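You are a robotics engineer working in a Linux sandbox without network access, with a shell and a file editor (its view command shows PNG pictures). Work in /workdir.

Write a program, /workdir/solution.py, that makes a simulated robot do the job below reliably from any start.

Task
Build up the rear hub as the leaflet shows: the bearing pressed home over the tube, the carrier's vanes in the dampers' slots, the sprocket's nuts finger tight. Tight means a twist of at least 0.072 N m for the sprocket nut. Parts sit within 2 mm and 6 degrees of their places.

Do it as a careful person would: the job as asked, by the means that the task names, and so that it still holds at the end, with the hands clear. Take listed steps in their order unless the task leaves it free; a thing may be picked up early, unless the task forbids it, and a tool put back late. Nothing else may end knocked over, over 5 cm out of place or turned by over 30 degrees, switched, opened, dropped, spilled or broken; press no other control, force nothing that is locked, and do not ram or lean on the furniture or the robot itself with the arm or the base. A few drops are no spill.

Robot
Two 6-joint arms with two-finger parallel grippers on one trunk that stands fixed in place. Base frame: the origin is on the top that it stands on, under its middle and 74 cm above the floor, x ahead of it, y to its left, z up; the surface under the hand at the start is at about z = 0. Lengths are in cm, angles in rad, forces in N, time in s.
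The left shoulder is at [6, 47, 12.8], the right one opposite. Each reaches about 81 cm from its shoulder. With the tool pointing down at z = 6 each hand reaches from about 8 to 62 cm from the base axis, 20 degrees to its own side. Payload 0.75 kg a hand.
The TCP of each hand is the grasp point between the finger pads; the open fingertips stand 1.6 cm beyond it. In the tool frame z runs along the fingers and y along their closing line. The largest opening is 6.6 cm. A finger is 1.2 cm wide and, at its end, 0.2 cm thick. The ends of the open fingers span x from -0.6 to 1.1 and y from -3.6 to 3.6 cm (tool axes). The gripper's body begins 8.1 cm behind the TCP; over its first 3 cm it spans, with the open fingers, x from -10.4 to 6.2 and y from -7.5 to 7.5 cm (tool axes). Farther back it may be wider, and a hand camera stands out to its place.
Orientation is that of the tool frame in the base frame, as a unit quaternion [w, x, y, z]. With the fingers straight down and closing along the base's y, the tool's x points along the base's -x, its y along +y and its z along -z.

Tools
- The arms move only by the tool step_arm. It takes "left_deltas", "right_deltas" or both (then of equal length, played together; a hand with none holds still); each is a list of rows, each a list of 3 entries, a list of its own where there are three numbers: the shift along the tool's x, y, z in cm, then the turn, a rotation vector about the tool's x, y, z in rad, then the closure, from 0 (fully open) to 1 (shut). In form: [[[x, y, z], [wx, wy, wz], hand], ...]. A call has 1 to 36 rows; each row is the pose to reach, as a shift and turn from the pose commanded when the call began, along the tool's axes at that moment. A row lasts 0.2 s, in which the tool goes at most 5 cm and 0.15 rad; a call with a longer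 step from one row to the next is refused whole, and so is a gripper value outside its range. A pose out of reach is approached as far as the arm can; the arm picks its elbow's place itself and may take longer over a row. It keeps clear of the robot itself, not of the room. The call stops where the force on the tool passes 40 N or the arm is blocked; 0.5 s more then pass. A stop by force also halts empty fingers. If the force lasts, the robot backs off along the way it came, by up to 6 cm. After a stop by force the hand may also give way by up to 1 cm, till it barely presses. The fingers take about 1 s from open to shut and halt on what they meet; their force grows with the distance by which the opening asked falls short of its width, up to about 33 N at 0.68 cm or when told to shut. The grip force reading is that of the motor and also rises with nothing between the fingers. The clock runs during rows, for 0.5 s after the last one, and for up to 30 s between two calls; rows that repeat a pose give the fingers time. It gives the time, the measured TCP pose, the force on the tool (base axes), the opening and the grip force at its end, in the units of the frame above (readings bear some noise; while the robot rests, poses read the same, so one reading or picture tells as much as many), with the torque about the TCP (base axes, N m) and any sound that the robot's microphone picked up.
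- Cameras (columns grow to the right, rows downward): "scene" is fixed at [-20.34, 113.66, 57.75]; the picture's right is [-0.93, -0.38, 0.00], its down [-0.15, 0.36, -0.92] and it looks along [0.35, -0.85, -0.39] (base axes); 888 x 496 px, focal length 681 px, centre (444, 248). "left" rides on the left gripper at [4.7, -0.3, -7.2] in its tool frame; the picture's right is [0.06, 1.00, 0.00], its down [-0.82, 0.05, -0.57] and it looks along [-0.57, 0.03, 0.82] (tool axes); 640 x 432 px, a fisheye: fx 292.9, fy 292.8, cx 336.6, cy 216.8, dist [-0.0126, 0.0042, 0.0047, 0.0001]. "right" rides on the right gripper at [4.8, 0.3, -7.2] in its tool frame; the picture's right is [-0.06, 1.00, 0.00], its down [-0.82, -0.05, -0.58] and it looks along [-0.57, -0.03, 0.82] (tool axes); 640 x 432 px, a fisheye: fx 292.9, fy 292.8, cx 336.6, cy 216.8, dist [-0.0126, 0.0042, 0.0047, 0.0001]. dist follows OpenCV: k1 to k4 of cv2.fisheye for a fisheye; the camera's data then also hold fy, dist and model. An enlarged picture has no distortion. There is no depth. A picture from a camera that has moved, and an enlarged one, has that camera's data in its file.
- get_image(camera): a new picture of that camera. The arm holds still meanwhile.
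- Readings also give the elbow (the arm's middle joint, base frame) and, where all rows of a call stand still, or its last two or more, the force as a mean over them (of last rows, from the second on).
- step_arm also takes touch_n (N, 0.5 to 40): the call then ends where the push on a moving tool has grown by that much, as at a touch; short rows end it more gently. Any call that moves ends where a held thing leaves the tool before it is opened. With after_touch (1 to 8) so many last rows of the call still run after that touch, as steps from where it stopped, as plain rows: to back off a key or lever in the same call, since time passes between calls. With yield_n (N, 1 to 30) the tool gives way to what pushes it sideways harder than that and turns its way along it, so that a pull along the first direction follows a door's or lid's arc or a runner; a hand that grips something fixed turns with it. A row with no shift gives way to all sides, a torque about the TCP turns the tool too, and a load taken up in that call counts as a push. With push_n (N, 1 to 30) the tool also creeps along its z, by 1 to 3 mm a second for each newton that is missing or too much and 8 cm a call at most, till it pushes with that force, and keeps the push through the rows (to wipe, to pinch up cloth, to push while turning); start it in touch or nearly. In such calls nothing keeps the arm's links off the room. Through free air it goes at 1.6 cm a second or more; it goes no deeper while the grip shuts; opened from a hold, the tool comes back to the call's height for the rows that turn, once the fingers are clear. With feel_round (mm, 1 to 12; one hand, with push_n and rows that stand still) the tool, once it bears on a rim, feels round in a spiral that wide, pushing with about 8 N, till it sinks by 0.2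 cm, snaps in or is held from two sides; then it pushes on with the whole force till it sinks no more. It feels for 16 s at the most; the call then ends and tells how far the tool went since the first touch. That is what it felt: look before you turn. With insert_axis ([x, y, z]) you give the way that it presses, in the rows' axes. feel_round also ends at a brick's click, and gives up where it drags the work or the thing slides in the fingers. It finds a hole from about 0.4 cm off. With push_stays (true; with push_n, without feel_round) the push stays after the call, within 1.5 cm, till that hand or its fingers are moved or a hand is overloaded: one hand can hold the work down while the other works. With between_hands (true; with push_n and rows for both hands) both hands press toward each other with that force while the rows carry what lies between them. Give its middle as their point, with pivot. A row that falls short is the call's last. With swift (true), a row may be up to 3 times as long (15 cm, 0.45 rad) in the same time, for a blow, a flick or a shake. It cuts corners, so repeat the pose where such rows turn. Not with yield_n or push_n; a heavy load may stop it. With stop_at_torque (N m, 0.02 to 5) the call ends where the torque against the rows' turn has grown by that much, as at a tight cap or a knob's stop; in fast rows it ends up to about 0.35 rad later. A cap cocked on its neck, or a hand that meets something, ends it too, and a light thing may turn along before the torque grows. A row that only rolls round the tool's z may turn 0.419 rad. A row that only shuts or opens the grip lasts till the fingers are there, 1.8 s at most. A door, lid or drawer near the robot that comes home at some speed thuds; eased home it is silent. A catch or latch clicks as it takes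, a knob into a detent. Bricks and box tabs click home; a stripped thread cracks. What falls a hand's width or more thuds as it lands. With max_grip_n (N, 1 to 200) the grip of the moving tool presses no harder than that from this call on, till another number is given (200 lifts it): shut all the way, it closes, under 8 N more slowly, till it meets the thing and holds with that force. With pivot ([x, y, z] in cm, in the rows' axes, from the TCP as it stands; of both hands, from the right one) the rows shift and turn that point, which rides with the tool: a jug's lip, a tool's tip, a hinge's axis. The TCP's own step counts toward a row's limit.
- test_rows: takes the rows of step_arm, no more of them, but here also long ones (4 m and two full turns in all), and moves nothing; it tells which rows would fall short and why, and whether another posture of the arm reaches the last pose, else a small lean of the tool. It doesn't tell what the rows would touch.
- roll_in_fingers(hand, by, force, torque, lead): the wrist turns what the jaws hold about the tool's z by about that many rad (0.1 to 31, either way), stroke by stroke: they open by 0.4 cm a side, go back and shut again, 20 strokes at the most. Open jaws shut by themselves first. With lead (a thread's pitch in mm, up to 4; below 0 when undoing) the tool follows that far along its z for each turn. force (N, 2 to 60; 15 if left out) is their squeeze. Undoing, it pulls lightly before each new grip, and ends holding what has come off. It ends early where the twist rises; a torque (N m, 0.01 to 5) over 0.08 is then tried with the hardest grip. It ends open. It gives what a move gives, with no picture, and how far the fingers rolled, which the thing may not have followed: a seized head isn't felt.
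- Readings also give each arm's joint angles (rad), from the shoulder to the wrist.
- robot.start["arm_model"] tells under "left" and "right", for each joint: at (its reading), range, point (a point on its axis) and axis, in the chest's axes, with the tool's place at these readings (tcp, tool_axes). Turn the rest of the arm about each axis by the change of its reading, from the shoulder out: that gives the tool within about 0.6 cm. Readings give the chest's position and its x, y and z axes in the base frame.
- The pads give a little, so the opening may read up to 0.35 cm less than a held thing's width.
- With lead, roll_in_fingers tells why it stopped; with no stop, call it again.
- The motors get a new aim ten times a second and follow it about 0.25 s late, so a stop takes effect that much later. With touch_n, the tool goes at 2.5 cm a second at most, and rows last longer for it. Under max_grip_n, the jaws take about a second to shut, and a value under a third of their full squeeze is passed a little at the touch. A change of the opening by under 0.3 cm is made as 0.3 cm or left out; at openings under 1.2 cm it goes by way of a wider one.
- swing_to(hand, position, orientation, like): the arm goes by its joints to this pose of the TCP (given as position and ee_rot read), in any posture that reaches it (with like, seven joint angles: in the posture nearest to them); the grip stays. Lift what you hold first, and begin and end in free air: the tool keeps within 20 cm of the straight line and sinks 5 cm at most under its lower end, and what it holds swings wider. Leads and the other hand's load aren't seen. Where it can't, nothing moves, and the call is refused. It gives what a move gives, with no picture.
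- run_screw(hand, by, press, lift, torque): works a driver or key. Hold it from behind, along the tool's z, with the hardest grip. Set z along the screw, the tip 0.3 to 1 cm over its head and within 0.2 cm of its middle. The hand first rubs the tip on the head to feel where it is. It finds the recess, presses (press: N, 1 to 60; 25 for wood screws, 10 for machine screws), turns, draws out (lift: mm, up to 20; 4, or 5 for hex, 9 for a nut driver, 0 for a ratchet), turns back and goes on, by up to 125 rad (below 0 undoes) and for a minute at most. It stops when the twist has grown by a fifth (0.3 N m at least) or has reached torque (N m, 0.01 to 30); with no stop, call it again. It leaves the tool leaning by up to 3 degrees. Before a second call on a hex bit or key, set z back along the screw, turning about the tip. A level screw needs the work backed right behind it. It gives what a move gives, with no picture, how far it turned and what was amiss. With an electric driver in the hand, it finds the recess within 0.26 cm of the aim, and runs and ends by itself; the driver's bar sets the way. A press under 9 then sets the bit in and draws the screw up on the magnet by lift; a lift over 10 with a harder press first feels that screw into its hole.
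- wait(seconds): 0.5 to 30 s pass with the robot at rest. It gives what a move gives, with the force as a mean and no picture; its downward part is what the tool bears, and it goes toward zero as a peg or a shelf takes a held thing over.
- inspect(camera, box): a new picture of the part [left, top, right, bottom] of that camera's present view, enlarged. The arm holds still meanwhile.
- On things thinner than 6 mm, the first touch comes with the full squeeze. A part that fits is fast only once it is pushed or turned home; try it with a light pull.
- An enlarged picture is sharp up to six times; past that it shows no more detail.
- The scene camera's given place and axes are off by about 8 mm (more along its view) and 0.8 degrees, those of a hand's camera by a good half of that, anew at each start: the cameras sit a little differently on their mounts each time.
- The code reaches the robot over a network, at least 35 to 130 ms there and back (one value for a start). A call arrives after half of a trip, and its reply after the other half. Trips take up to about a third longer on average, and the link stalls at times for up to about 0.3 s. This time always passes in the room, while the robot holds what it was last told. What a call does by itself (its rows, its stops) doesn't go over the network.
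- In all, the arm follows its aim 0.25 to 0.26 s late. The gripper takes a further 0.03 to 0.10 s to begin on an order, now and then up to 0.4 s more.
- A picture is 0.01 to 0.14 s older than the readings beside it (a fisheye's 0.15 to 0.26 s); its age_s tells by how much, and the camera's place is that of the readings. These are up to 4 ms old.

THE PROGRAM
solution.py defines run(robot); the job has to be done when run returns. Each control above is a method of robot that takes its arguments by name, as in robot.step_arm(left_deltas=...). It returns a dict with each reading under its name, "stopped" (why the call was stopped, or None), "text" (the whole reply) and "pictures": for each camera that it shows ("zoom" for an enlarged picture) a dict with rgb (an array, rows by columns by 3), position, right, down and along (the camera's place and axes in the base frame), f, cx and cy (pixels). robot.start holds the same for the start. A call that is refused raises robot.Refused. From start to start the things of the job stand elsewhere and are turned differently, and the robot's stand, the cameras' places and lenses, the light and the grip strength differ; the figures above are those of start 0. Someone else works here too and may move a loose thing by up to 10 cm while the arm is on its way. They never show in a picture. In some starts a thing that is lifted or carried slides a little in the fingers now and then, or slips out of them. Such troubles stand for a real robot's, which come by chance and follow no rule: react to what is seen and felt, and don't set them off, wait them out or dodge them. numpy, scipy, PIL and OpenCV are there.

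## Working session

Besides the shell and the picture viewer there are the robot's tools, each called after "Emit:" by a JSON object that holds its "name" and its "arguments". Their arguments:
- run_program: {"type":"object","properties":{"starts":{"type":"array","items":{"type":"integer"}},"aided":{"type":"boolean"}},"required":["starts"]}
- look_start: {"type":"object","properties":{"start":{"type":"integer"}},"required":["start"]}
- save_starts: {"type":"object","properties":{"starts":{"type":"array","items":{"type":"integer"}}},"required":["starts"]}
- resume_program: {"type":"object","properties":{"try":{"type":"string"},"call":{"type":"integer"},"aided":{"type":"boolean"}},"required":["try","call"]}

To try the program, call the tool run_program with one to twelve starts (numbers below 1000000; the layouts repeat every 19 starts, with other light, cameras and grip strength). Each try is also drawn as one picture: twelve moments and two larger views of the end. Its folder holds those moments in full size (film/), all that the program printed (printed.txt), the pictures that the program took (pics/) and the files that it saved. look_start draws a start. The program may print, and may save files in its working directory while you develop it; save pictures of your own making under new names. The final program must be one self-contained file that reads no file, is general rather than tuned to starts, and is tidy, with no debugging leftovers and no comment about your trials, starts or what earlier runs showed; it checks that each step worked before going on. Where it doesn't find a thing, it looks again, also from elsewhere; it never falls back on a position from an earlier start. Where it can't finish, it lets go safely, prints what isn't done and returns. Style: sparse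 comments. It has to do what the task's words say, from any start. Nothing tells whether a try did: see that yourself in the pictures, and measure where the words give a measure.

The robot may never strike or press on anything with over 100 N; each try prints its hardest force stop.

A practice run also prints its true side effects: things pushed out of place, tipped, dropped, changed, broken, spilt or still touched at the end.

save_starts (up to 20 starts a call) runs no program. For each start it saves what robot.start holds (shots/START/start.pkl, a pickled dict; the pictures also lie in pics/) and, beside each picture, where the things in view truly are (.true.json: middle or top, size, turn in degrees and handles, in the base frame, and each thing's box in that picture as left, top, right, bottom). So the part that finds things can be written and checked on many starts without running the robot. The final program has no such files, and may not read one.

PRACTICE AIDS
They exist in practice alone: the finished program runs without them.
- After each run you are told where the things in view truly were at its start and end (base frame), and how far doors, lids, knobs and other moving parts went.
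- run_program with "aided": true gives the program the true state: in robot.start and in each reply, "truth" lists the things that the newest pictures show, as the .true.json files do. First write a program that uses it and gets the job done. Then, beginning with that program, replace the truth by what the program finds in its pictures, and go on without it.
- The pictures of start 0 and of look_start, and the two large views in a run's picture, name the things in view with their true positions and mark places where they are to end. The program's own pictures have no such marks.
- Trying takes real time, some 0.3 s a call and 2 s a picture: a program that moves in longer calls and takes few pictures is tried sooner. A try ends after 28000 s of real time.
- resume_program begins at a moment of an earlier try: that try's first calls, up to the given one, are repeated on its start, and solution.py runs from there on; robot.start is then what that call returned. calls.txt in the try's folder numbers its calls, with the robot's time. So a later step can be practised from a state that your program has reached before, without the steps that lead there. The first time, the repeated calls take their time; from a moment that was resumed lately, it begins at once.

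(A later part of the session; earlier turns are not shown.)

```bash
cd /workdir && cat src/f_table.py src/g_grips.py
```

```text
# ---------------------------------------------------------------- what stands where

class Fit:
    """Where a part goes, in the frame of the part it goes on. Heights over its seat: where it is lined up,
    the highest at which it counts as having gone in, and the lowest to which it is taken before letting go."""

    def __init__(self, base, places, entry, inside, lowest):
        self.base, self.places, self.entry, self.inside, self.lowest = base, places, entry, inside, lowest


FITS = {
    TUBE: Fit(HUB, turned(upright(z=1.05), 16), 5.1, 3.2, 2.3),
    BEARING: Fit(HUB, turned(upright(z=SEAT), 16), 1.4, 0.87, 0.45),
    DAMPER: Fit(HUB, [T @ upright(DAMPER_AXIS, 0, POCKET) for T in turned(frame(), 4)], 2.65, 1.25, 0.8),
    CARRIER: Fit(HUB, turned(upright(z=CARRIER_SEAT), 4), 1.9, 1.45, 0.1),
    SPROCKET: Fit(CARRIER, turned(upright(z=PLATE), 4), 2.4, 1.3, 0.8),
    NUT: Fit(CARRIER, [T for xy in STUDS for T in turned(upright(*xy, PLATE + 0.6 + NUT_TRAVEL), 12)], 0.95, 0.35, -0.1),
}


def overturned(shape, pose):
    return pose @ frame((0, 0, shape.height), rot((PI, 0, 0)))


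class Thing:
    """A part. Unless it is `askew` it stands upright at the height `rest`; once `dropped` it may lie any way."""

    def __init__(self, shape, rest=0.0, pose=None):
        self.shape, self.rest, self.pose = shape, rest, pose
        self.known, self.fitted = pose is not None, shape is HUB
        self.askew = self.dropped = self.tight = False

    @property
    def middle(self):
        return put(self.pose, self.shape.middle)

    @property
    def xy(self):
        return self.middle[:2]

    @property
    def points(self):
        return put(self.pose, self.shape.edges[:, :3])

    @property
    def top(self):
        return self.points[:, 2].max() if self.askew else self.rest + self.shape.height

    def bounds(self, margin=0.0):
        return put(self.pose, drum(self.shape.radius + margin, self.shape.height + 2 * margin * self.askew)
                   - UP * margin * self.askew)

    def gap(self, points):
        return self.shape.gap(put(inv(self.pose), points))

    def seated(self, pose, seat):
        d = offset(seat, pose)
        return norm(d[3:5]) < 0.45 and norm(d[:2]) * self.shape.extent < 0.42 and abs(d[2]) * self.shape.radius < 0.5 and d[5] < 0.4

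    def seat(self, base, place):
        self.pose, self.rest = base.pose @ place, base.rest + place[2, 3]
        self.known = self.fitted = True
        self.askew = self.dropped = False

    def lose(self, pose):
        self.pose, self.rest, self.dropped = pose, 0.0, True
        self.known = self.fitted = self.askew = False


class Table:
    """The things on the table, and finding them in pictures."""

    def __init__(self, arms):
        self.arms, self.leaflet, self.doubted = arms, None, []
        self.hub, self.carrier, self.sprocket = Thing(HUB), Thing(CARRIER), Thing(SPROCKET, STAND.height)
        self.things = [self.hub, self.carrier, self.sprocket]
        self.things += [Thing(shape) for shape in [TUBE, BEARING] + [DAMPER, NUT] * 4]

    @property
    def crown(self):
        """The uppermost large part of the assembly."""
        return [t for t in (self.hub, self.carrier, self.sprocket) if t.fitted][-1]

    @property
    def stack(self):
        return [t for t in self.things if t.fitted]

    def loose(self, shape=None):
        return [t for t in self.things if not t.fitted and t.shape is not STAND and shape in (None, t.shape)]

    def standing(self, ignore=()):
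        return [t for t in self.things if t.known and t not in ignore and all(t is not arm.load for arm in self.arms)]

    def seats(self, shape):
        """The places that are still free for a part of this shape."""
        base = self.hub if FITS[shape].base is HUB else self.carrier
        taken = [t for t in self.things if t.fitted and t.shape is shape]
        return base, [P for P in FITS[shape].places if all(apart(base.pose @ P, t.pose) > 2 for t in taken)]

    def place(self, thing, pose):
        """Notes where a thing is; what is fitted together moves together."""
        if thing.pose is not None and thing.fitted:
            turn = wrap(heading(pose) - heading(thing.pose), 2 * PI / thing.shape.fold)
            change = upright(*pose[:3, 3], heading(thing.pose) + turn) @ inv(thing.pose)
            for part in self.stack:
                part.pose, part.known = change @ part.pose, True
        else:
            thing.pose, thing.known = pose, True

    def miss(self, thing):
        self.doubted.append((thing.shape, thing.pose))
        if thing.askew:
            thing.lose(thing.pose)
        for part in self.things:
            if part is thing or part.fitted and thing.fitted:
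                part.known = False

    def off_fixtures(self, P, margin=1.5):
        """Whether these points keep off the leaflet, the robot's post and the arms' feet."""
        if self.leaflet is not None:
            x, y, z = put(inv(self.leaflet), P).T
            if ((x > 0.56 * z - 9.9 - margin) & (x < 10 + margin) & (abs(y) < 21 + margin) & (z < 26.5 + margin)).any():
                return False
        if (norm(P[:, :2], axis=1) < np.where(P[:, 2] < 8, 5.5, 3.5)).any():
            return False
        low = P[P[:, 2] < 18, :2]
        return not any((norm(low - arm.links.shoulder[:2], axis=1) < 8).any() for arm in self.arms)

    def near(self, points, within, ignore=()):
        return [t for t in self.standing(ignore) if norm(points - t.middle, axis=-1).min() < t.shape.extent + within]

    def gap(self, points, ignore=(), most=1.2):
        """How far each of these points lies from the nearest thing."""
        return np.min([np.full(len(points), most)] + [t.gap(points) for t in self.near(points, most, ignore)], 0)

    def candidates(self, shape, rest, view, rough=False):
        """Matches of a shape wherever the picture shows something, best first."""
        step = 12 if shape.radius > 5 else 8 if shape.radius > 1 else 6
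        sigma = (0.05, 0.05, 0.3, 2, 2, 1.5) if rough else (0.008, 0.008, 0.3 if shape.fold else 0.01, 1, 1, 0.2)
        reaches = (10, 7, 5, 3, 2, 1.5) if shape.radius > 5 else (4, 3, 2, 1.5)
        matches = []
        for x, y in view.clues(rest + shape.level, step, 300 if shape.radius > 5 else 25):
            if -8 < x < 72:
                C = inv(view.pose) @ upright(x, y, rest)
                starts = view.seek(shape, C, 0.55 * step, shape.turns, count=1 if shape.radius > 5 else 2)
                matches += [view.fit(shape, D, sigma, reaches=reaches) for D in starts]
        return sorted((m for m in matches if m.score > 0.5 and m.samples > 0.2 * shape.detail), key=lambda m: -m.score)

    def large_sightings(self, views):
        """Finds hub, carrier and sprocket in pictures from cameras that aren't calibrated yet."""
        sightings = []
        for thing in (self.hub, self.carrier, self.sprocket):
            found = [(view, m) for view in views for m in self.candidates(thing.shape, thing.rest, view, rough=True)[:1]]
            view, best = max(found, key=lambda entry: entry[1].score, default=(None, None))
            if best and best.score > 0.6:
                thing.pose, thing.known = levelled(view.pose @ best.pose, thing.rest), True
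                sightings += [(v, thing, m) for v, m in found if apart(v.pose @ m.pose, thing.pose) < 9]
        return sightings

    def find_leaflet(self, views):
        finds = []
        for view in views:
            view.pose = view.arm.camera(view.q)
            for x in range(44, 81, 6):
                for y in range(-30, 31, 6):
                    C = inv(view.pose) @ upright(x, y)
                    match = view.fit(LEAFLET, C, (0.006, 0.006, 0.1, 5, 5, 0.3), reaches=(30, 20, 14, 9, 6, 4, 2, 1.5))
                    finds.append((match.score * min(1, match.samples / 120), levelled(view.pose @ match.pose, 0)))
        score, pose = max(finds, key=lambda find: find[0])
        if score > 0.45:
            self.leaflet = pose

    def mask_known(self, view):
        """Masks all that is accounted for; a thing whose place shows bare table counts as missing."""
        C = inv(view.pose)
        solids = [drum(5.5, 7), drum(3, 20)] + [drum(7.5, 3, arm.links.shoulder[:2]) for arm in self.arms]
        if self.leaflet is not None:
            corners = ((-10.3, 0), (10.3, 0), (-3, 13), (5.2, 26.8))
            solids.append(put(self.leaflet, [(x, y, z) for y in np.linspace(-21.7, 21.7, 9) for x, z in corners]))
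        for solid in solids:
            view.block(put(C, solid))
        if view.load:
            shape, D = view.load
            view.block(put(D, drum(shape.radius + 0.3, shape.height)))
        for thing in self.standing():
            outline = put(C, thing.bounds(0.5))
            if not thing.fitted and view.shows(view.pixels(outline)).all() and view.marks(outline) < 5:
                self.miss(thing)
        for thing in self.standing():
            view.block(put(C, thing.bounds(0.4)))

    def take_stock(self, views):
        """Looks for every missing thing among what the pictures show and isn't accounted for."""
        for view in views:
            view.pose = view.arm.camera(view.q)
            self.mask_known(view)
        for group in ((HUB, CARRIER, SPROCKET), (DAMPER, BEARING, TUBE, NUT)):
            missing = [t for t in [self.crown] + self.loose() if not (t.known or t.dropped) and t.shape in group]
            wanted = {(t.shape, rest) for t in missing for rest in ([t.rest] if t.fitted else [t.rest, 0.0])}
            finds = [(self.merit(view, shape, match), shape, rest, view, match) for shape, rest in wanted
                     for view in views for match in self.candidates(shape, rest, view)]
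            for merit, shape, rest, view, match in sorted(finds, key=lambda find: -find[0]):
                thing = next((t for t in missing if t.shape is shape and not t.known), None)
                if thing and merit > 0.55 and len(view.outline(shape, match.pose)[0]) > 0.7 * match.samples:
                    thing.rest = rest
                    self.place(thing, levelled(view.pose @ match.pose, rest))
                    for other in views:
                        other.block(put(inv(other.pose), thing.bounds(0.3)))

    def merit(self, view, shape, match):
        """A match counts for less if little of it shows, if it is part of something larger, or if it misled before."""
        C, pose = match.pose, view.pose @ match.pose
        shown = match.samples / len(view.unhidden(shape, C, shape.samples(inv(C)[:3, 3]), ()))
        inner, outer = (view.marks(put(C, drum(shape.radius + r, shape.height))) + 1 for r in (0.5, 1.8))
        alone = min(1, inner / outer + 0.3) if shape.radius < 5 else 1
        doubts = sum(other is shape and apart(pose, T) < 1.5 for other, T in self.doubted)
        return match.score * min(1, shown + 0.15) ** (0.5 if shape.radius > 5 else 1) * alone * 0.88 ** doubts

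    def guesses(self, shape, views, centre, spread):
        """Rough poses of a shape that lies any way on the table or on other things, likeliest first."""
        steps = np.arange(-spread, spread, shape.grain)
        heights = steps + centre[2]
        heights = heights[(heights > min(shape.radius, shape.height / 2) - 0.3) & (heights < 11 + shape.extent)]
        spots = np.stack(np.meshgrid(steps + centre[0], steps + centre[1], heights), -1).reshape(-1, 3)
        spots = spots[sum(view.busy(spots, 0.7 * shape.extent + 0.2) for view in views) >= 2]
        if not len(spots):
            return []
        room = np.minimum(self.gap(spots, most=shape.extent + 0.3), spots[:, 2])
        spots = spots[(room > -0.45) & (room < shape.extent + 0.3)]
        tiles, found = ((spots - centre + spread) // max(4, 1.8 * shape.extent)) @ (1, 100, 10000), []
        for some in (spots[tiles == tile] for tile in np.unique(tiles)):
            votes = sum(view.votes(shape, some) for view in views)
            for _ in range(10):
                i, j = np.unravel_index(votes.argmax(), votes.shape)
                found.append((votes[i, j], frame(some[j], shape.attitudes[i]) @ frame(-shape.middle)))
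                alike = (shape.attitudes * shape.attitudes[i]).sum((1, 2)) > 2.88
                votes[np.ix_(alike, norm(some - some[j], axis=1) < 3 * shape.grain)] = -1
        return [pose for _, pose in sorted(found, key=lambda find: -find[0])[:60]]

    def judge(self, shape, views, pose):
        """Fits a shape to several pictures at once; returns how well it shows and rests there, and its pose."""
        others = [[(t.shape, inv(view.pose) @ t.pose) for t in self.near(pose[:3, 3], shape.extent + 5)] for view in views]
        grain = shape.grain * views[0].f[0] / norm(views[0].pose[:3, 3] - pose[:3, 3])

        def measure(T, reach):
            return np.vstack([view.measure(shape, inv(view.pose) @ T, own, reach) for view, own in zip(views, others)])
        sigma = (0.15, 0.15, 0.15 if shape.fold else 0.01, 0.5, 0.5, 0.5)
        pose = settle(measure, pose, sigma, np.geomspace(min(max(1.3 * grain, 6), 20), 3, 6)).pose
        matches = [view.fit(shape, inv(view.pose) @ pose, (0.01,) * 3 + (0.08,) * 3, own, (3, 2, 1.5))
                   for view, own in zip(views, others)]
        seen = sum(m.samples for m in matches) + 1
        points = put(pose, shape.edges[:, :3])
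        room = np.minimum(self.gap(points), points[:, 2]).min()
        score = sum(m.score * m.samples for m in matches) / seen
        return (score - 0.25) * (seen / len(views) / shape.detail) ** 0.5 - 0.5 * max(abs(room) - 0.3, 0), pose

    def identify(self, shape, views, centre, spread, hints=()):
        """The best (merit, pose) of a shape near a place, in pictures taken from around it."""
        for view in views:
            around = [(t.shape, inv(view.pose) @ t.pose) for t in self.near(centre, spread + shape.extent + 3)]
            for other, C in around:
                covers = [entry for entry in around if entry[1] is not C]
                match = view.fit(other, C, (0.003,) * 3 + (0.1,) * 3, covers, (3, 2, 1.5))
                view.rule_out(other, match.pose if match.score > 0.3 else C, covers)
        poses = [*hints, *self.guesses(shape, views, centre, spread)]
        return max((self.judge(shape, views, pose) for pose in poses), key=lambda find: find[0], default=(0, None))

    def note_find(self, thing, pose):
        """Notes whether a part that has turned up is in a seat, stands on the table, or lies askew."""
        shape, (base, places) = thing.shape, self.seats(thing.shape)
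        if shape.reversible and pose[2, 2] < 0:
            pose = overturned(shape, pose)
        thing.pose, thing.rest, thing.askew, thing.known, thing.dropped = pose, 0.0, True, True, False
        seats = [place for place in places if base.fitted and thing.seated(pose, base.pose @ place)]
        if seats:
            thing.seat(base, seats[0])
        elif tilt(pose) * shape.extent < 0.25 and pose[2, 3] < 0.35:
            thing.pose, thing.askew = levelled(pose, 0), False
        else:
            thing.pose = raised(pose, -min(thing.points[:, 2].min(), 0.35) * (thing.points[:, 2].min() < 0.35))


# ---------------------------------------------------------------- handling

RAIL = np.array([(x, y, h) for x in (-3.2, 2.4) for y in (-7.5, -3.7, 0, 3.7, 7.5) for h in (8, 10.5)])
HOUSING = np.array([(-6.4, y, h) for y in (-1.2, 1.2) for h in (7.7, 10.3)]
                   + [(x, y, h) for x in (6, 11.5) for y in (-2.3, 2.3) for h in (9.7, 15.5)]
                   + [(x, y, h) for x in (-3.3, 3.3) for y in (-3.3, 3.3) for h in (16, 24)])
FINGER = np.array([(x, y, h) for h in (0, 0.3, 0.7, 1.2, 1.8, 2.6, 3.6, 4.8, 6) for y in (0.1 * h, 0.2 + 0.48 * h)
                   for x in (-min(0.75 + 0.6 * h, 0.85 + 0.22 * h), -0.3, 0.13 + 0.38 * h)])


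def hand_points(width):
    finger = FINGER + (0, width / 2, 0)
    return np.vstack([RAIL, HOUSING, finger, finger * (1, -1, 1)])


def slant(H):
    """The way up, per unit of height, that keeps between the open fingers."""
    along = UP - H[:3, 1] * H[2, 1]
    return along / max(along[2], 0.3)


class Grip:
    """A way to hold a part: the hand's pose in the part's frame, the width held and the opening to come with."""

    def __init__(self, pose, width, opening, cost=0.0):
        self.pose, self.width, self.opening, self.cost = pose, width, opening, cost


@cache
def upright_grips(shape):
    """Grips on a standing part that also serve for fitting it."""
    jaws = {
        TUBE: [(upright(z=3.4), 1.55, 3.4, 0)],
        BEARING: [(upright(z=0.62), 3.55, 5.2, 0)],
        DAMPER: [entry for s in (-1, 1) for flip in (0, PI) for entry in (
            (upright(-0.14, 1.72 * s, 1.55, 0.443 * s + PI / 2 + flip), 2.98, 4.8, 0),
            (upright(0.42, 2.15 * s, 1.7, flip), 3.05, 3.8, 3))],
        CARRIER: [(upright(z=3.35, yaw=k * PI / 12), 3.47, 5.0, 0) for k in range(6)],
        SPROCKET: [(upright(3.46, 0, 0.2, s * PI / 2), 1.12, 2.0, 0) for s in (-1, 1)],
        NUT: [(upright(z=0.42, yaw=PI / 2), NUT_FLATS, 2.8, 0)],
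        HUB: [(upright(z=6.2, yaw=k * PI / 12), 4.7, 6.4, 0) for k in range(6)]
        + [(upright(6.1, 0, 5.1, s * PI / 2), 0.55, 2.2, 3) for s in (-1, 1)],
    }[shape]
    return [Grip(T @ leaning(lean) @ frame((0.2 if shape is NUT else 0.25, 0, 0)), width, opening, cost + 4 * abs(lean))
            for T, width, opening, cost in jaws for lean in (0, 0.15, -0.15, 0.3, -0.3, 0.5, -0.5, 0.7)]


@cache
def all_round_grips(shape):
    """Grips from every side, for a part that lies askew."""
    def faces(x, y, z):
        return frame((x, y, z), rot((PI / 2, 0, 0)))
    jaws = {
        TUBE: [(upright(z=z), 1.55, 0) for z in (1.1, 2.4, 3.7)] + [(faces(0, 0, 2.4), 4.7, 3)],
        BEARING: [(upright(z=0.6), 3.55, 0), (faces(1.2, 0, 0.6), 1.1, 2)],
        DAMPER: [entry for s in (-1, 1) for entry in (
            (upright(-0.14, 1.72 * s, 1.5, 0.443 * s + PI / 2), 2.98, 0), (upright(0.42, 2.15 * s, 1.5), 3.05, 2),
            (faces(0.1, 1.7 * s, 1.2), 2.3, 1), (faces(0.4, 2.7 * s, 1.2), 2.3, 2))],
        CARRIER: [(upright(z=3.9, yaw=k * PI / 12), 3.47, 0) for k in range(6)]
        + [(upright(3.5, 0, 0.6), 0.7, 3), (faces(4.2, 4.2, 1.45), 1.6, 3), (faces(5.5, 2.3, 1.45), 1.6, 3)],
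        SPROCKET: [(upright(3.46, 0, 0.3, PI / 2), 1.12, 0), (faces(6.4, 0, 0.3), 0.5, 3), (faces(4.3, 4.3, 0.3), 0.5, 3)],
        NUT: [(upright(z=0.7, yaw=PI / 2), NUT_FLATS, 0), (upright(z=0.45), 1.55, 1), (upright(z=0.2, yaw=PI / 2), 1.6, 2),
              (faces(0, 0, 0.52), 0.95, 2)],
    }[shape]
    grips = [Grip(T @ leaning(lean) @ upright(0, 0, -depth, flip) @ frame((0.28, 0, 0)), width, width + gape,
                  cost + 2 * (0.6 - depth) + 1.5 * (1.4 - gape))
             for T, width, cost in jaws for lean in np.arange(24) * PI / 12 for flip in (0, PI)
             for depth in (0.6, 0.25, -0.1) for gape in (1.4, 0.8)]
    return [grip for grip in grips if shape.gap(put(grip.pose, hand_points(grip.width + 0.15))).min() > -0.06
            and shape.gap(put(grip.pose, hand_points(grip.opening))).min() > 0.15]
```

```bash
cd /workdir && cat src/h_bench.py
```

```text
class Bench(Table):
    """Moving about over the table, looking closely, picking up and setting down."""
    SWEEPS = ([(1.5, 22, 0), (0.95, 22, 0), (0.4, 22, 0), (-0.15, 22, 0), (-0.15, 39, 0.1), (0.25, 39, 0.1),
               (0.65, 39, 0.1), (1.05, 39, 0.1), (1.45, 39, 0.1)],
              [(-0.3, 31, 0), (0.1, 31, 0), (0.5, 31, 0), (0.9, 31, 0), (1.3, 31, 0), (1.25, 45, 0.1), (0.85, 45, 0.1),
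               (0.45, 46, 0.05), (0.05, 46, 0.05)])

    def __init__(self, robot):
        super().__init__([Arm(robot, side) for side in ('left', 'right')])

    def effort(self, arm, H, opening, ignore=(), rise=3.5):
        """How awkward a pose of the hand is; infinite where it can't be taken."""
        P = put(H, hand_points(opening))
        if (P[:, 2].min() < -0.03 or P[:len(RAIL) + len(HOUSING), 2].min() < 1 or not arm.reaches(H)
                or not arm.reaches(raised(H, rise, slant(H))) or not self.off_fixtures(P)
                or H[2, 3] < 10 and norm(P[:len(RAIL), :2] - arm.links.shoulder[:2], axis=1).min() < 10.8):
            return np.inf
        P = np.vstack([P, P + slant(H), P + 2 * slant(H)])
        gaps = np.array([1.2] + [min(t.gap(P).min(), 1.2) for t in self.near(P, 1.2, ignore)])
        if gaps.min() < 0.12:
            return np.inf
        q = arm.links.joints(H)
        return 3.5 * ((1.2 - gaps) ** 2).sum() + 0.05 * q[5] ** 2 + 4 * max(0.8 - q[2], 0) + 2 * abs(q[3])

    def easiest(self, arm, poses, grip, ignore=(), rise=3.5, lean=1.0):
        """The least effort of holding a part at one of these poses, and that pose."""
        return min(((self.effort(arm, pose @ grip.pose, grip.opening, ignore, rise), pose) for pose in poses
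                    if pose[2, :3] @ grip.pose[:3, 2] > np.cos(lean)), key=lambda entry: entry[0], default=(np.inf, None))

    def plan(self, things, onward=lambda thing, arm, grip: 0, push=0 * UP):
        """The easiest (thing, arm, grip, thing's pose) to pick, given what `onward` says the rest costs.

        For a push, one finger has to be behind the thing."""
        ways = [(thing, arm, grip) for thing in things for arm in self.arms if arm.span(thing.pose) < 80
                for grip in (all_round_grips if thing.askew else upright_grips)(thing.shape)]
        least, best = np.inf, None
        for thing, arm, grip in sorted(ways, key=lambda way: way[2].cost):
            if grip.cost < least:
                poses = [P for P in turned(thing.pose, thing.shape.fold or 16)
                         if abs((P @ grip.pose)[:3, 1] @ push) >= 0.87 * norm(push)]
                cost, pose = self.easiest(arm, poses, grip, self.beneath(thing), self.clearance(thing, thing.pose @ grip.pose))
                cost += grip.cost + (onward(thing, arm, grip) if cost + grip.cost < least else 0)
                if cost < least:
                    least, best = cost, (thing, arm, grip, pose)
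        return best

    def beneath(self, thing):
        """An upright thing itself and what it rests on."""
        return [] if thing.askew else [thing] + [t for t in self.things if t.shape is STAND and thing.rest == STAND.height]

    @staticmethod
    def clearance(thing, H):
        """How far over its grip the hand stops to look."""
        return min(thing.top - H[2, 3], 3.0) + 2.8 + 0.5 * thing.shape.radius

    def headroom(self, arm, H):
        """The height at which hand and load pass safely over this spot; an empty hand allows for a shifted hub."""
        P, margin = put(H, hand_points(arm.width)), 1.7
        if arm.load:
            P = np.vstack([P, put(H @ arm.held, arm.load.shape.edges[::3, :3])])
            margin += 0.15 * arm.load.shape.radius
        lifts = [(self.crown.top if not self.crown.known else 0.6 if arm.load else 5.5) - P[:, 2].min()]
        for t in self.standing():
            girth = (t.shape.extent if t.askew else t.shape.radius) + (12.5 if t.fitted and not arm.load else 2.5)
            lifts.append((t.top - P[:, 2] - 1.3 * np.maximum(norm(P[:, :2] - t.xy, axis=1) - girth, 0)).max())
        return H[2, 3] + max(lifts) + margin

    def route(self, arm, *stops):
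        """Poses along these stops; a load is kept as low as it may be."""
        poses = [stops[0]]
        for stop in stops[1:]:
            poses += arm.path(poses[-1], stop, 3.0 if arm.load else 4.0)
        least = [max(end[2, 3] - 1.3 * apart(H, end) for end in (stops[0], stops[-1])) if arm.load else H[2, 3] for H in poses]
        return [at_height(H, max(z, self.headroom(arm, H))) for H, z in zip(poses, least)]

    def drive(self, arm, goal):
        start, P = arm.hand, hand_points(arm.width)
        poses = self.route(arm, start, goal)
        for reach in (46, 38, 30):
            if all(self.off_fixtures(put(H, P), 1.0) and arm.reaches(H) for H in poses[2:-2]):
                break
            a, b = arm.links.course(start), arm.links.course(goal)
            a[1], b[1] = np.clip([a[1], b[1]], 22, reach)
            poses = self.route(arm, start, arm.links.on_course(a), arm.links.on_course(b), goal)
        rise = arm.path(start, poses[0], 2.0) if poses[0][2, 3] > start[2, 3] + 0.2 else []
        fall = arm.path(poses[-1], goal, 2.0) if poses[-1][2, 3] > goal[2, 3] + 0.2 else []
        arm.parked = False
        arm.follow(rise + poses[1:] + fall)

    def park(self, arm):
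        if not arm.parked:
            self.drive(arm, arm.aloft(0, 22))
            arm.parked = True

    def travel(self, arm, goal):
        self.park(next(other for other in self.arms if other is not arm))
        self.drive(arm, goal)

    def sweep(self, arm, stations):
        views = []
        for H in (arm.aloft(*station) for station in stations):
            if self.off_fixtures(put(H, hand_points(arm.OPEN)), 3):
                self.travel(arm, H)
                views.append(arm.look())
        return views

    def vantage(self, arm, point, distance, twist=0.0, leans=(0, 0.15, 0.3, 0.45, 0.6)):
        """A pose from which the camera has a point in clear view over the fingertips, or None."""
        bearing = arm.bearing(frame(point))
        for lean, away in ((lean, distance + more) for lean in leans for more in (0, 2, 4)):
            H = leaning(lean, bearing) @ upright(yaw=bearing + twist)
            camera = H @ arm.mount
            H = frame(point - away * put(camera, (0, -0.3, 0.954)) + (away - 1) * camera[:3, 3]) @ H
            H = frame((*polar(max(21 - arm.span(H), 0), arm.bearing(H)), 0)) @ H
            if self.effort(arm, H, arm.OPEN, rise=0) < np.inf and H[2, 3] > self.headroom(arm, H):
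                return H
        return None

    def watcher(self, point):
        arm = min(self.arms, key=lambda a: abs(a.span(frame(point)) - 34) + 15 * bool(a.load) + 6 * a.parked)
        if not arm.load:
            arm.set_opening(arm.OPEN)
        return arm

    def circle(self, point, distance, points=None):
        """Pictures of a place from three sides."""
        arm, views = self.watcher(point), []
        poses = [H for H in (self.vantage(arm, point, distance, twist) for twist in (0, 2.1, -2.1, 1, -1)) if H is not None]
        for H in sorted(poses[:3], key=lambda H: arm.links.joints(H)[5] * np.copysign(1, -arm.q[5])):
            self.travel(arm, H)
            views.append(arm.look(points, box=(166, 0, 506, 340)))
        return views

    def locate(self, thing, centre):
        """Looks for a part that may lie any way near a place: broadly first, then closely."""
        shape, (base, places) = thing.shape, self.seats(thing.shape)
        views = self.circle(centre, 27)
        if views and self.crown.known and norm(self.crown.xy - centre[:2]) < 14:
            match = self.match(views[0], self.crown, 3)
            if match.score > 0.5:
                self.place(self.crown, levelled(views[0].pose @ match.pose))
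        seats = [base.pose @ P for P in places[::4 if len(places) > 4 else 1] if base.fitted]
        merit, pose = self.identify(shape, views, centre, 12, seats)
        if merit > 0.12:
            centre, spread = put(pose, shape.middle), 0.4 + 0.2 * shape.extent
            views = self.circle(centre, 18 + shape.extent, centre + (shape.extent + 1) * DIRECTIONS[::8])
            merit, pose = self.identify(shape, views, centre, spread, [pose, overturned(shape, pose)])
        if merit > 0.2:
            self.note_find(thing, pose)
        return thing.known

    def glance_round(self, things, last):
        """Looks for things that stand upright round the place of one that has been moved."""
        for shift in ((0, 0, 0), (0, 9, 0), (0, -9, 0), (9, 0, 0), (-9, 0, 0)):
            arm = self.watcher(last.middle)
            H = self.vantage(arm, put(upright(*last.xy, last.rest, arm.bearing(last.pose)), shift), 31)
            if H is not None:
                self.travel(arm, H)
                self.take_stock([arm.look(box=(156, 0, 516, 360))])
                if any(t.known for t in things):
                    return True
        return False

    def suspects(self, views, near):
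        """Places within reach where the pictures show something that isn't accounted for."""
        clues = Counter(clue for view in views for clue in view.clues(1.0, 5, 15))
        places = []
        for xy in sorted(clues, key=lambda xy: norm(near - xy) / clues[xy]):
            T = upright(*xy)
            if (xy[0] > -3 and abs(xy[1]) < 58 and norm(xy) > 6 and min(arm.span(T) for arm in self.arms) < 66
                    and all(apart(T, other) > 9 for other in places)):
                places.append(T)
        return [T[:3, 3] + 2 * UP for T in places[:6]]

    def look_for(self, things):
        """Looks round their last places, and then all over the table, till one of these things is found."""
        thing = max(things, key=lambda t: t.pose is not None)
        near = self.hub.xy if thing.pose is None else thing.xy
        if thing.pose is not None and not thing.dropped and self.glance_round(things, thing):
            return
        if thing.pose is not None and not thing.fitted and self.locate(thing, np.r_[near, 4]):
            return
        for stations in self.SWEEPS:
            views = [view for arm in self.arms for view in self.sweep(arm, stations)]
            self.take_stock(views)
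            if any(t.known for t in things) or not thing.fitted and any(
                    self.locate(thing, place) for place in self.suspects(views, near) + [np.r_[self.hub.xy, 6]]):
                return
        raise Missing(f'no {thing.shape.name} is to be seen')

    def covers(self, view, thing):
        """The shapes that may hide a part of this thing, as the camera has them."""
        near = [t for t in self.standing([thing]) if apart(t.pose, thing.pose) < 16 and t.top > thing.rest]
        return [(t.shape, inv(view.pose) @ t.pose) for t in near] + ([view.load] if view.load else [])

    def match(self, view, thing, spread, sigma=None):
        shape, others = thing.shape, self.covers(view, thing)
        if thing.askew:
            sigma = motions(frame(shape.middle, thing.pose[:3, :3].T)) @ np.diag([0.03] * 3 + [0.4, 0.4, 0.1])
            return view.fit(shape, inv(view.pose) @ thing.pose, sigma, others, (14, 10, 7, 5, 3, 2, 1.5))
        C = inv(view.pose) @ at_height(thing.pose, thing.rest)
        turns = np.arange(-2, 3) * 0.3 / shape.radius if shape.fold else (0.0,)
        sigma = sigma or (0.006, 0.006, 0.2 if shape.fold else 0.01, 1, 1, 0.08)
        starts = [C] + (view.seek(shape, C, spread, turns, others) if spread else [])
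        return max((view.fit(shape, D, sigma, others) for D in starts), key=lambda m: m.score)

    def sight(self, arm, thing, spread=1.5, sigma=None):
        """Looks where exactly a resting thing is; returns the picture, placed by that thing."""
        view = arm.look(thing.bounds(spread + 0.3))
        match = self.match(view, thing, spread, sigma)
        if match.score < (0.35 if thing.askew else 0.5):
            self.miss(thing)
            raise Hitch(f'the {thing.shape.name} is not where it was')
        self.place(thing, view.pose @ match.pose if thing.askew else levelled(view.pose @ match.pose))
        view.pose = thing.pose @ inv(match.pose)
        return view

    def sight_load(self, arm):
        """Looks how the part sits in the fingers; returns how far it has slid."""
        shape, C = arm.load.shape, inv(arm.mount) @ arm.held
        view = arm.look(put(arm.hand @ arm.held, drum(shape.radius + 0.8, shape.height)))
        to_part = motions(inv(arm.held))
        firm, slid = (to_part @ np.diag(sigma) for sigma in ((0.006, 0.01, 0.008, 0.06, 0.03, 0.06),
                                                             (0.01, 0.12, 0.012, 0.4, 0.04, 0.4)))
        match = view.fit(shape, C, firm, reaches=(5, 3, 2, 1.5))
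        starts = [inv(arm.mount) @ nudge((0, pitch, 0, x, 0, z)) @ arm.held
                  for pitch in np.arange(-3, 4) * 0.17 for x in (-0.7, -0.3, 0, 0.3, 0.7) for z in (0, -0.4)]
        other = max((view.fit(shape, D, slid, reaches=(12, 8, 5, 3, 2, 1.5)) for D in starts), key=lambda m: m.score)
        if other.score > match.score + 0.07:
            match = other
        if match.score < 0.35:
            raise Unclear(f'the {shape.name} sits badly in the fingers')
        before, arm.held = arm.held, arm.mount @ match.pose
        return norm(put(before, drum(shape.radius, 0)) - put(arm.held, drum(shape.radius, 0)), axis=1).max()

    def grasp(self, thing, arm, grip, pose):
        """Looks at a thing from just above, and closes the fingers on it; returns where it stood."""
        turn, goal = inv(thing.pose) @ pose, pose @ grip.pose
        arm.set_opening(grip.opening)
        self.travel(arm, raised(goal, self.clearance(thing, goal), slant(goal)))
        self.sight(arm, self.crown if thing.fitted else thing)
        pose = thing.pose @ turn
        goal, along = pose @ grip.pose, slant(goal)
        if not thing.askew and self.effort(arm, raised(goal, 0.15), grip.opening, self.beneath(thing), 0) == np.inf:
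            raise Hitch(f'the {thing.shape.name} needs another grip')
        over = min(thing.top - goal[2, 3], 2.0)
        arm.line_up(raised(goal, min(over, 0.4) if grip.opening - grip.width > 1.45 else over + 0.2, along), along=along)
        arm.lower(goal[2, 3], 0.6, along)
        if arm.height > goal[2, 3] + 0.35:
            raise Hitch(f'the fingers do not get round the {thing.shape.name}')
        arm.jaws(0)
        if arm.width > grip.width + 0.15 and not thing.askew:
            arm.jaws(grip.opening)
            arm.rise(0.15)
            arm.jaws(0)
        if abs(arm.width - grip.width) > (0.4 if thing.askew else 0.2):
            raise Hitch(f'the fingers have not got the {thing.shape.name}')
        arm.grip, arm.held = Grip(grip.pose, arm.width, grip.opening), inv(grip.pose)
        arm.held[[0, 2], 3] = (inv(arm.hand) @ pose)[[0, 2], 3]
        return thing.pose

    def pick(self, thing, arm, grip, pose):
        self.grasp(thing, arm, grip, pose)
        arm.load = thing
        arm.rise(2.5, pace=1)

    def let_go(self, arm, rest):
        thing, arm.load = arm.load, None
        pose = arm.hand @ arm.held
        thing.pose, thing.askew = overturned(thing.shape, pose) if thing.shape.reversible and pose[2, 2] < 0 else pose, True
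        top = thing.top
        if tilt(thing.pose) < 0.2:
            thing.pose, thing.rest, thing.askew = levelled(thing.pose, rest), rest, False
        else:
            thing.lose(thing.pose)
        arm.jaws(arm.width + np.clip(arm.grip.opening - arm.grip.width, 0.8, 1.6) / 2)
        arm.rise(max(top - arm.height, 0) + 3.5, along=slant(arm.hand))

    def free_spots(self, arm, thing, lane):
        """Bare places in easy reach, away from the hub's lane, nearest first."""
        grid = np.array([(x, y) for x in range(12, 50, 2) for y in range(-42, 43, 2)], float)
        r, spans = thing.shape.radius, norm(grid - arm.links.shoulder[:2], axis=1)
        room = off_segment(grid, *(lane or [self.hub.xy] * 2)) - HUB.radius - r - 4
        for other in self.standing([thing]):
            room = np.minimum(room, norm(grid - other.xy, axis=1) - r - other.shape.radius)
        cost = norm(grid - thing.xy, axis=1) + 10 * np.maximum(4.5 - room, 0) + 6 * np.maximum(abs(spans - 35) - 11, 0)
        return [upright(*grid[i]) for i in np.argsort(cost) if room[i] > 1 and self.off_fixtures(drum(r + 4, 1, grid[i]))]

    def best_rest(self, arm, shape, grip, spots):
        """The cost and the hand's pose for putting a held part on one of the spots, as nearly upright as can be."""
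        up = grip.pose[2, :3] * (np.copysign(1, grip.pose[2, 2]) if shape.reversible else 1)
        angle = np.arccos(np.clip(up[2], -1, 1))
        for lean in [a for a in (angle, 1.3, 1.1, 0.95, 0.85, 0.75, 0.65, 0.5, 0.3, 0) if a <= min(angle, 1.3)]:
            pose = frame(R=tipping(up, lean).T) @ inv(grip.pose)
            pose = frame((*-put(pose, shape.middle)[:2], -put(pose, shape.edges[:, :3])[:, 2].min())) @ pose
            for spot in spots:
                cost, best = self.easiest(arm, [T @ pose for T in turned(spot, 16)], grip, lean=1.4)
                if cost < 2:
                    return cost + 8 * max(angle - lean - 0.15, 0), best @ grip.pose
        return np.inf, None

    def set_down(self, arm, lane=None):
        """Puts what the hand holds on a bare place of the table."""
        thing = arm.load
        thing.pose = arm.hand @ arm.held
        spots = self.free_spots(arm, thing, lane)[:40:4]
        for close in (False, True):
            goal = self.best_rest(arm, thing.shape, arm.hold, spots)[1]
            if goal is None:
                raise Hitch(f'there is no room for the {thing.shape.name}')
            self.travel(arm, raised(goal, 2.5))
            if not close:
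                with suppress(Unclear):
                    self.sight_load(arm)
        arm.move(raised(goal, 1.0), pace=0.7)
        arm.lower(goal[2, 3] - 0.3, 0.3)
        self.let_go(arm, 0.0)

    def shift(self, things, lane=None):
        """Stands one of these things on a free place, or else a neighbour that keeps the fingers off it."""
        spots = cache(lambda thing, arm: self.free_spots(arm, thing, lane)[:40:12])
        neighbours = [t for t in self.near(things[0].points, 4, things) if t in self.loose() and t.shape is not SPROCKET]
        for group in (things, neighbours):
            way = self.plan(group, lambda thing, arm, grip: self.best_rest(arm, thing.shape, grip, spots(thing, arm))[0])
            if way:
                self.pick(*way)
                self.set_down(way[1], lane)
                return
        raise Hitch(f'the {things[0].shape.name} is out of reach')
```

```bash
cd /workdir && cat src/i_job.py
```

```text
# ---------------------------------------------------------------- the job

TIGHT = 0.15  # N m: the 0.072 asked for, and a margin for the wrist's friction


class Job(Bench):
    def __init__(self, robot):
        super().__init__(robot)
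        self.views, self.leaflet_views, self.failures, self.refused = [], [], 0, robot.Refused

    def survey(self):
        """Finds the large parts, calibrates the arms on them, and then finds the rest."""
        for arm in self.arms:
            self.park(arm)
        for arm in self.arms:
            if not arm.finger_matches:
                arm.find_mount()
        for arm in self.arms:
            self.travel(arm, arm.aloft(0.72, 30, 0.9))
            self.leaflet_views.append(arm.look(box=(122, 0, 550, 428)))
            self.views += self.sweep(arm, self.SWEEPS[self.failures % 2])
        sightings = self.large_sightings(self.views)
        if not all(t.known for t in (self.hub, self.carrier, self.sprocket)):
            raise Hitch('hub, carrier and sprocket are not all to be seen')
        sightings = calibrate(self.arms, sightings)
        self.find_leaflet(self.leaflet_views)
        for arm in self.arms[::-1]:
            sightings += self.close_sightings(arm)
        calibrate(self.arms, sightings)
        self.things.append(Thing(STAND, 0.0, at_height(self.sprocket.pose, 0)))
        self.take_stock(self.views)
        for arm in self.arms:
            if not all(t.known for t in self.things):
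                self.take_stock(self.sweep(arm, self.SWEEPS[1]))

    def close_sightings(self, arm):
        nearest = min((self.hub, self.carrier, self.sprocket), key=lambda t: abs(arm.span(t.pose) - 36))
        sightings = []
        for thing, twist in ((self.hub, 0), (nearest, 1.4), (nearest, 0), (nearest, -1.4)):
            H = self.vantage(arm, np.r_[thing.xy, thing.top], 21, twist)
            if H is not None:
                self.travel(arm, H)
                view = arm.look(thing.bounds(1.5))
                match = self.match(view, thing, 1.5, (0.05, 0.05, 0.1, 1, 1, 1))
                if match.score > 0.55:
                    sightings.append((view, thing, match))
        return sightings

    def hub_lane(self):
        """Where the hub is best worked on, and which things are in the way there."""
        here = self.hub.xy
        grid = np.array([here] + [(x, y) for x in range(21, 46) for y in range(-20, 21)])
        cost = 0.05 * norm(grid - here, axis=1) + 1.5 * np.maximum(21 - grid[:, 0], 0)
        cost[1:] += 1
        loose = [t for t in self.loose() if t.known]
        for arm, other in (self.arms, self.arms[::-1]):
            own = [t.shape for t in loose if other.span(t.pose) > max(arm.span(t.pose), 52)]
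            if own or arm.span(self.hub.pose) < other.span(self.hub.pose) and all(other.span(t.pose) > 52 for t in loose):
                limit = 49.5 if DAMPER in own else 52
                cost += 1.5 * np.maximum(norm(grid - arm.links.shoulder[:2], axis=1) - limit, 0) ** 1.5
        movable = {}
        for thing in self.standing():
            if not thing.fitted:
                touching = HUB.radius + thing.shape.radius
                room = 6 if thing.askew else {NUT: 5.2, TUBE: 2.5, BEARING: 2.5, DAMPER: 1.5}.get(thing.shape, 1.0)
                blocks = ((off_segment(thing.xy, here, grid) < min(touching + 1.2, norm(thing.xy - here) - 0.1))
                          | (norm(grid - thing.xy, axis=1) < touching + room))
                if thing.shape in (STAND, SPROCKET) or thing.askew or blocks[0] and not self.plan([thing]):
                    cost += 100 * blocks
                else:
                    cost += (6 if thing.shape is CARRIER else 2.5) * blocks
                    movable[thing] = blocks
        best = cost.argmin()
        return (here, grid[best]), [t for t, blocks in movable.items() if blocks[best]]

    def settle_hub(self):
        """Slides the hub, which is too heavy to lift, to where the arms that have parts for it reach it well."""
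        thing = self.carrier if self.carrier.fitted else self.hub
        for _ in range(8):
            if not self.crown.known:
                self.look_for([self.crown])
            lane, blockers = self.hub_lane()
            move = frame((*lane[1] - lane[0], 0))
            way = norm(move[:3, 3]) > 1.5 and self.plan(
                [thing], lambda _, arm, grip: 0.1 * max(arm.span(move @ thing.pose), arm.span(thing.pose)), move[:3, 3])
            if not (way or blockers):
                return
            self.empty_hands(lane)
            if blockers:
                self.shift(blockers, lane)
            else:
                self.slide(move, *way)

    def empty_hands(self, lane=None):
        for arm in self.arms:
            if arm.load:
                self.set_down(arm, lane)

    def slide(self, move, thing, arm, grip, pose):
        self.grasp(thing, arm, grip, pose)
        held = inv(arm.hand) @ thing.pose
        try:
            arm.drag(move @ arm.hand)
        finally:
            self.place(thing, levelled(arm.hand @ held, thing.rest))
        arm.rise(self.clearance(thing, arm.hand))
        self.sight(arm, self.crown, 2.5)

    def recover(self):
        """Stands what has been dropped upright on the table again, unless it fell into its place."""
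        for _ in range(16):
            strays = [t for t in self.loose() if t.dropped or t.askew]
            if not strays:
                return
            self.empty_hands()
            stray = min(strays, key=lambda t: t.known)
            if not self.crown.known:
                self.look_for([self.crown])
            if not stray.known:
                self.look_for([stray])
            elif stray.askew:
                if not self.plan([stray]) and stray.points[:, 2].min() < 1:
                    self.settle_hub()
                self.shift([stray])
        raise Hitch('a dropped part cannot be stood upright')

    def best_seat(self, arm, grip, shape):
        base, places = self.seats(shape)
        cost, pose = self.easiest(arm, [base.pose @ P for P in places], grip, self.stack, FITS[shape].entry + 3)
        return cost, base, places[0] if pose is None else inv(base.pose) @ pose

    def fetch(self, shape):
        """Returns the arm that holds a part of this shape, picking one up if need be."""
        for _ in range(4):
            for arm in self.arms:
                if (arm.load and arm.load.shape is shape and self.failures % 3 < 2
                        and self.best_seat(arm, arm.hold, shape)[0] < np.inf):
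                    return arm
            self.empty_hands()
            self.recover()
            if not any(t.known for t in self.loose(shape)):
                self.look_for(self.loose(shape))
            things = [t for t in self.loose(shape) if t.known]
            way = self.plan(things, lambda _, arm, grip: self.best_seat(arm, grip, shape)[0])
            if way:
                self.pick(*way)
                return way[1]
            self.shift(things)
        raise Hitch(f'the {shape.name} cannot be brought to the hub')

    def glance_past(self, arm, hover):
        """Checks the hub from beside it, as a wide load hides it from above."""
        asides = [hover @ frame((-2, side * 13.5, 2)) for side in (-1, 1)]
        asides = [H for H in asides if self.effort(arm, H, arm.width, rise=0) < np.inf]
        if asides:
            self.travel(arm, min(asides, key=lambda H: apart(H, arm.hand)))
            self.sight(arm, self.hub)

    def insert(self, shape, count=1):
        """Puts a part of this shape in its place, unless that many are in already."""
        self.recover()
        if sum(t.fitted for t in self.things if t.shape is shape) >= count:
            return
        if not self.crown.known or shape is TUBE or self.failures:
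            self.settle_hub()
        fit, arm = FITS[shape], self.fetch(shape)
        thing = arm.load
        _, base, place = self.best_seat(arm, arm.hold, shape)

        def goal(dz):
            return raised(base.pose @ place @ inv(arm.held), dz)
        if shape is CARRIER:
            self.glance_past(arm, goal(fit.entry + 3))
        self.travel(arm, goal(fit.entry + 3))
        self.sight_load(arm)
        if shape is not CARRIER:
            self.sight(arm, self.crown)
        for _ in range(3):
            if self.effort(arm, goal(fit.entry), arm.width, self.stack) == np.inf:
                raise Hitch(f'the {shape.name} cannot be put in from this grip')
            arm.line_up(goal(fit.entry), arm.held[:3, 3])
            if self.sight_load(arm) < 0.08:
                break
        arm.lower(goal(fit.lowest)[2, 3], 0.35 if shape in (NUT, BEARING) else 0.5)
        if arm.height > goal(fit.inside)[2, 3]:
            arm.feel_round()
        if arm.height > goal(fit.inside)[2, 3]:
            arm.rise(fit.entry + 1)
            raise Hitch(f'the {shape.name} does not go in')
        self.let_go(arm, 0.0)
        thing.seat(base, place)
        if shape is not NUT:
            self.check_seat(arm, thing)

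    def check_seat(self, arm, thing):
        """Looks whether a part that has been let go lies down in its seat, and not cocked on its edge."""
        shape, view = thing.shape, arm.look(thing.bounds(1.0))
        C, covers = inv(view.pose) @ thing.pose, self.covers(view, thing)
        level = self.match(view, thing, 0.4, (0.005, 0.005, 0.04, 0.2, 0.2, 0.12))
        cocked = [view.fit(shape, C @ nudge((*polar(lean, k * PI / 4), 0, 0, 0, 0.6 * lean * shape.radius)),
                           (0.05, 0.05, 0.04, 0.25, 0.25, 0.25), covers, (12, 8, 5, 3, 2, 1.5))
                  for lean in (0.1, 0.2, 0.3) for k in range(8)]
        if level.score < max(0.42, max(m.score for m in cocked) - 0.18) or offset(C, level.pose)[5] > 0.65:
            thing.lose(thing.pose)
            raise Hitch(f'the {shape.name} is not in its seat')

    def upright_arm(self, poses, opening):
        """The arm that most easily takes all these poses over the assembly."""
        costs = [max(self.effort(arm, H, opening, self.stack) for H in poses(arm)) + 0.5 * arm.parked for arm in self.arms]
        if min(costs) == np.inf:
            raise Hitch('no arm gets straight over the hub')
        return self.arms[int(np.argmin(costs))]

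    def press_bearing(self):
        """Presses on the outer ring with both fingertips, harder and harder, till it snaps home."""
        def over(arm):
            return upright(*self.hub.xy, self.hub.top, arm.bearing(self.hub.pose) + 0.5 * self.failures) @ frame((0.32, 0, 0))
        if not self.hub.known or self.failures:
            self.settle_hub()
        arm = self.upright_arm(lambda arm: [over(arm)], 3.0)
        arm.set_opening(3.0)
        self.travel(arm, raised(over(arm), 5))
        self.sight(arm, self.hub)
        arm.line_up(raised(over(arm), 0.7))
        arm.lower(self.hub.top - 0.3)
        for force, rows in ((12, 2), (22, 2), (30, 2), (36, 2), (48, 1), (58, 2), (68, 2)):
            if any('snap' in a.sounds for a in self.arms):
                break
            arm.bear(force, rows)
        arm.bear(0, 2)
        arm.rise(5)
        if not any('snap' in a.sounds for a in self.arms):
            raise Hitch('the bearing has not snapped home')

    def sight_nut(self, arm, nut):
        """Looks how far down its stud a nut is, and how its flats are turned."""
        view, matches = arm.look(nut.bounds(1.2)), []
        for nut.rest in self.sprocket.top + np.linspace(0, NUT_TRAVEL, 4):
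            matches.append(self.match(view, nut, 0.15, (0.006, 0.006, 0.4, 0.05, 0.05, 0.15)))
        match = max(matches, key=lambda m: m.score)
        if match.score < 0.45:
            nut.lose(nut.pose)
            raise Hitch('the nut is not on its stud')
        seen = view.pose @ match.pose
        nut.rest = np.clip(seen[2, 3], self.sprocket.top, self.sprocket.top + NUT_TRAVEL)
        nut.pose = upright(*nut.xy, nut.rest, heading(seen))

    def tighten(self, nut):
        """Runs a nut down its stud in strokes of five flats, till the wrist feels it tight."""
        stroke, grip = 5 * PI / 3, Grip(upright(z=0.55, yaw=PI / 2), NUT_FLATS, 2.6)
        if not self.crown.known or self.failures:
            self.settle_hub()
        arm = self.upright_arm(lambda arm: [H for H in turned(nut.pose @ grip.pose, 12)
                                            if abs(arm.links.joints(H)[5]) < 2.7], grip.opening)

        def start():
            return min((T @ grip.pose for T in turned(nut.pose, 6)),
                       key=lambda H: abs(arm.links.joints(H)[5] - arm.zero[5] + 2.3))
        arm.set_opening(grip.opening)
        self.travel(arm, raised(upright(*nut.xy, nut.rest, heading(start())), 4.2))
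        self.sight(arm, self.sprocket)
        self.sight_nut(arm, nut)
        goal = start()
        arm.line_up(raised(goal, 0.5))
        arm.lower(goal[2, 3])
        first, total = arm.height, 0.0
        while total < 55:
            arm.jaws(0)
            if abs(arm.width - grip.width) > 0.2:
                raise Hitch('the fingers have not got the nut')
            before = arm.q[5]
            if self.turn_nut(arm, min(stroke, 2.85 - before)):
                break
            back = PI / 3 * np.floor((arm.q[5] + 2.85) / (PI / 3))
            total += arm.q[5] - before
            arm.jaws(grip.opening)
            arm.roll(-back, 0.4)
            height = first - min(nut.rest - self.sprocket.top, total * THREAD_LEAD / (2 * PI))
            if arm.height < height - 0.1:
                arm.rise(height - arm.height)
            arm.lower(height)
        arm.jaws(grip.opening)
        arm.rise(4)
        if total >= 55:
            raise Hitch('the nut does not get tight')
        nut.rest = self.sprocket.top
        nut.pose, nut.tight = at_height(nut.pose, nut.rest), True

    @staticmethod
    def turn_nut(arm, angle):
        """Turns the held nut by this much at most, in short steps once it resists; True if it got tight."""
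        end = arm.q[5] + angle
        while arm.q[5] < end - 0.1:
            arm.roll(end - arm.q[5], 0.22, stop_at_torque=0.1, may_stop=True)
            if not arm.stopped and arm.twist < 0.08:
                break
            for k in range(8):
                arm.roll(0.07, 0.1)
                if abs(arm.width - NUT_FLATS) > 0.2:
                    raise Hitch('the fingers have slipped off the nut')
                if arm.twist > TIGHT:
                    return True
                if k > 2 and arm.twist < 0.06:
                    break
        return False

    def fit_nut(self, count):
        self.insert(NUT, count)
        self.tighten(next(t for t in self.stack if t.shape is NUT and not t.tight))

    def carrier_play(self):
        """Looks from the side which turn and shift, in the hub's frame, would centre carrier and sprocket on it."""
        for arm in sorted(self.arms, key=lambda arm: arm.parked != self.failures % 2):
            H = self.vantage(arm, np.r_[self.hub.xy, 6], 23, leans=(0.5, 0.65, 0.35))
            if H is not None:
                arm.set_opening(arm.OPEN)
                self.travel(arm, H)
                view = self.sight(arm, self.sprocket, 1.2, (0.02, 0.02, 0.1, 1, 1, 0.4))
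                carrier, hub = (self.match(view, t, 0.3, (1e-4, 1e-4, 0.03, 0.2, 0.2, 1e-3)) for t in (self.carrier, self.hub))
                if min(carrier.score, hub.score) > 0.4:
                    off = offset(self.hub.pose, view.pose @ carrier.pose @ inv(self.carrier.pose) @ self.hub.pose)
                    return (offset(self.hub.pose, view.pose @ hub.pose) - off / 2) * (0, 0, 1, 1, 1, 0)
        raise Hitch('it does not show how the carrier sits')

    def centre_carrier(self):
        """Takes up what the carrier has shifted within its play on the dampers."""
        if not self.crown.known or self.failures:
            self.settle_hub()
        for trims in range(6):
            move = self.carrier_play()
            if norm(move[3:]) + BOLT_CIRCLE * abs(move[2]) < 0.135 + 0.008 * trims:
                return
            way = self.plan([self.carrier])
            if not way:
                break
            arm, goal = way[1], self.grasp(*way) @ inv(self.carrier.pose) @ self.hub.pose @ nudge(move)
            self.sight(arm, self.sprocket, 0.4)
            arm.ease(goal @ inv(self.hub.pose) @ arm.hand)
            arm.rise(4)
        raise Hitch('the carrier does not stay centred')

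    def regroup(self):
        """Frees a hand that grips something by mistake, and lifts it clear."""
        for arm in self.arms:
            if not arm.parked:
                if not arm.load and arm.closure == 1:
                    arm.jaws(arm.width + 1)
                if arm.height < self.crown.top + 3:
                    arm.rise(3)

    def attempt(self, step, *arguments):
        """Tries a step till it works; returns what hindered it if it never does."""
        hitches = []
        while len(hitches) < 14 and sum(isinstance(hitch, Missing) for hitch in hitches) < 2:
            self.failures = len(hitches)
            try:
                if hitches:
                    self.regroup()
                step(*arguments)
                return None
            except (Hitch, self.refused) as hitch:
                hitches.append(hitch)
        return hitches[-1]

    def stand_down(self):
        self.regroup()
        self.empty_hands()
        for arm in self.arms:
            self.park(arm)


def run(robot):
    job = Job(robot)
    steps = [('finding the parts', job.survey), ('tube', job.insert, TUBE), ('bearing', job.insert, BEARING),
             ('pressing the bearing', job.press_bearing), *((f'damper {n}', job.insert, DAMPER, n) for n in range(1, 5)),
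             ('carrier', job.insert, CARRIER), ('sprocket', job.insert, SPROCKET),
             *((f'nut {n}', job.fit_nut, n) for n in range(1, 5)), ('centring the carrier', job.centre_carrier)]
    for k, (_, *step) in enumerate(steps):
        reason = job.attempt(*step)
        if reason:
            print(f'Not done: {", ".join(name for name, *_ in steps[k:])} ({reason})')
            break
    job.attempt(job.stand_down)
```

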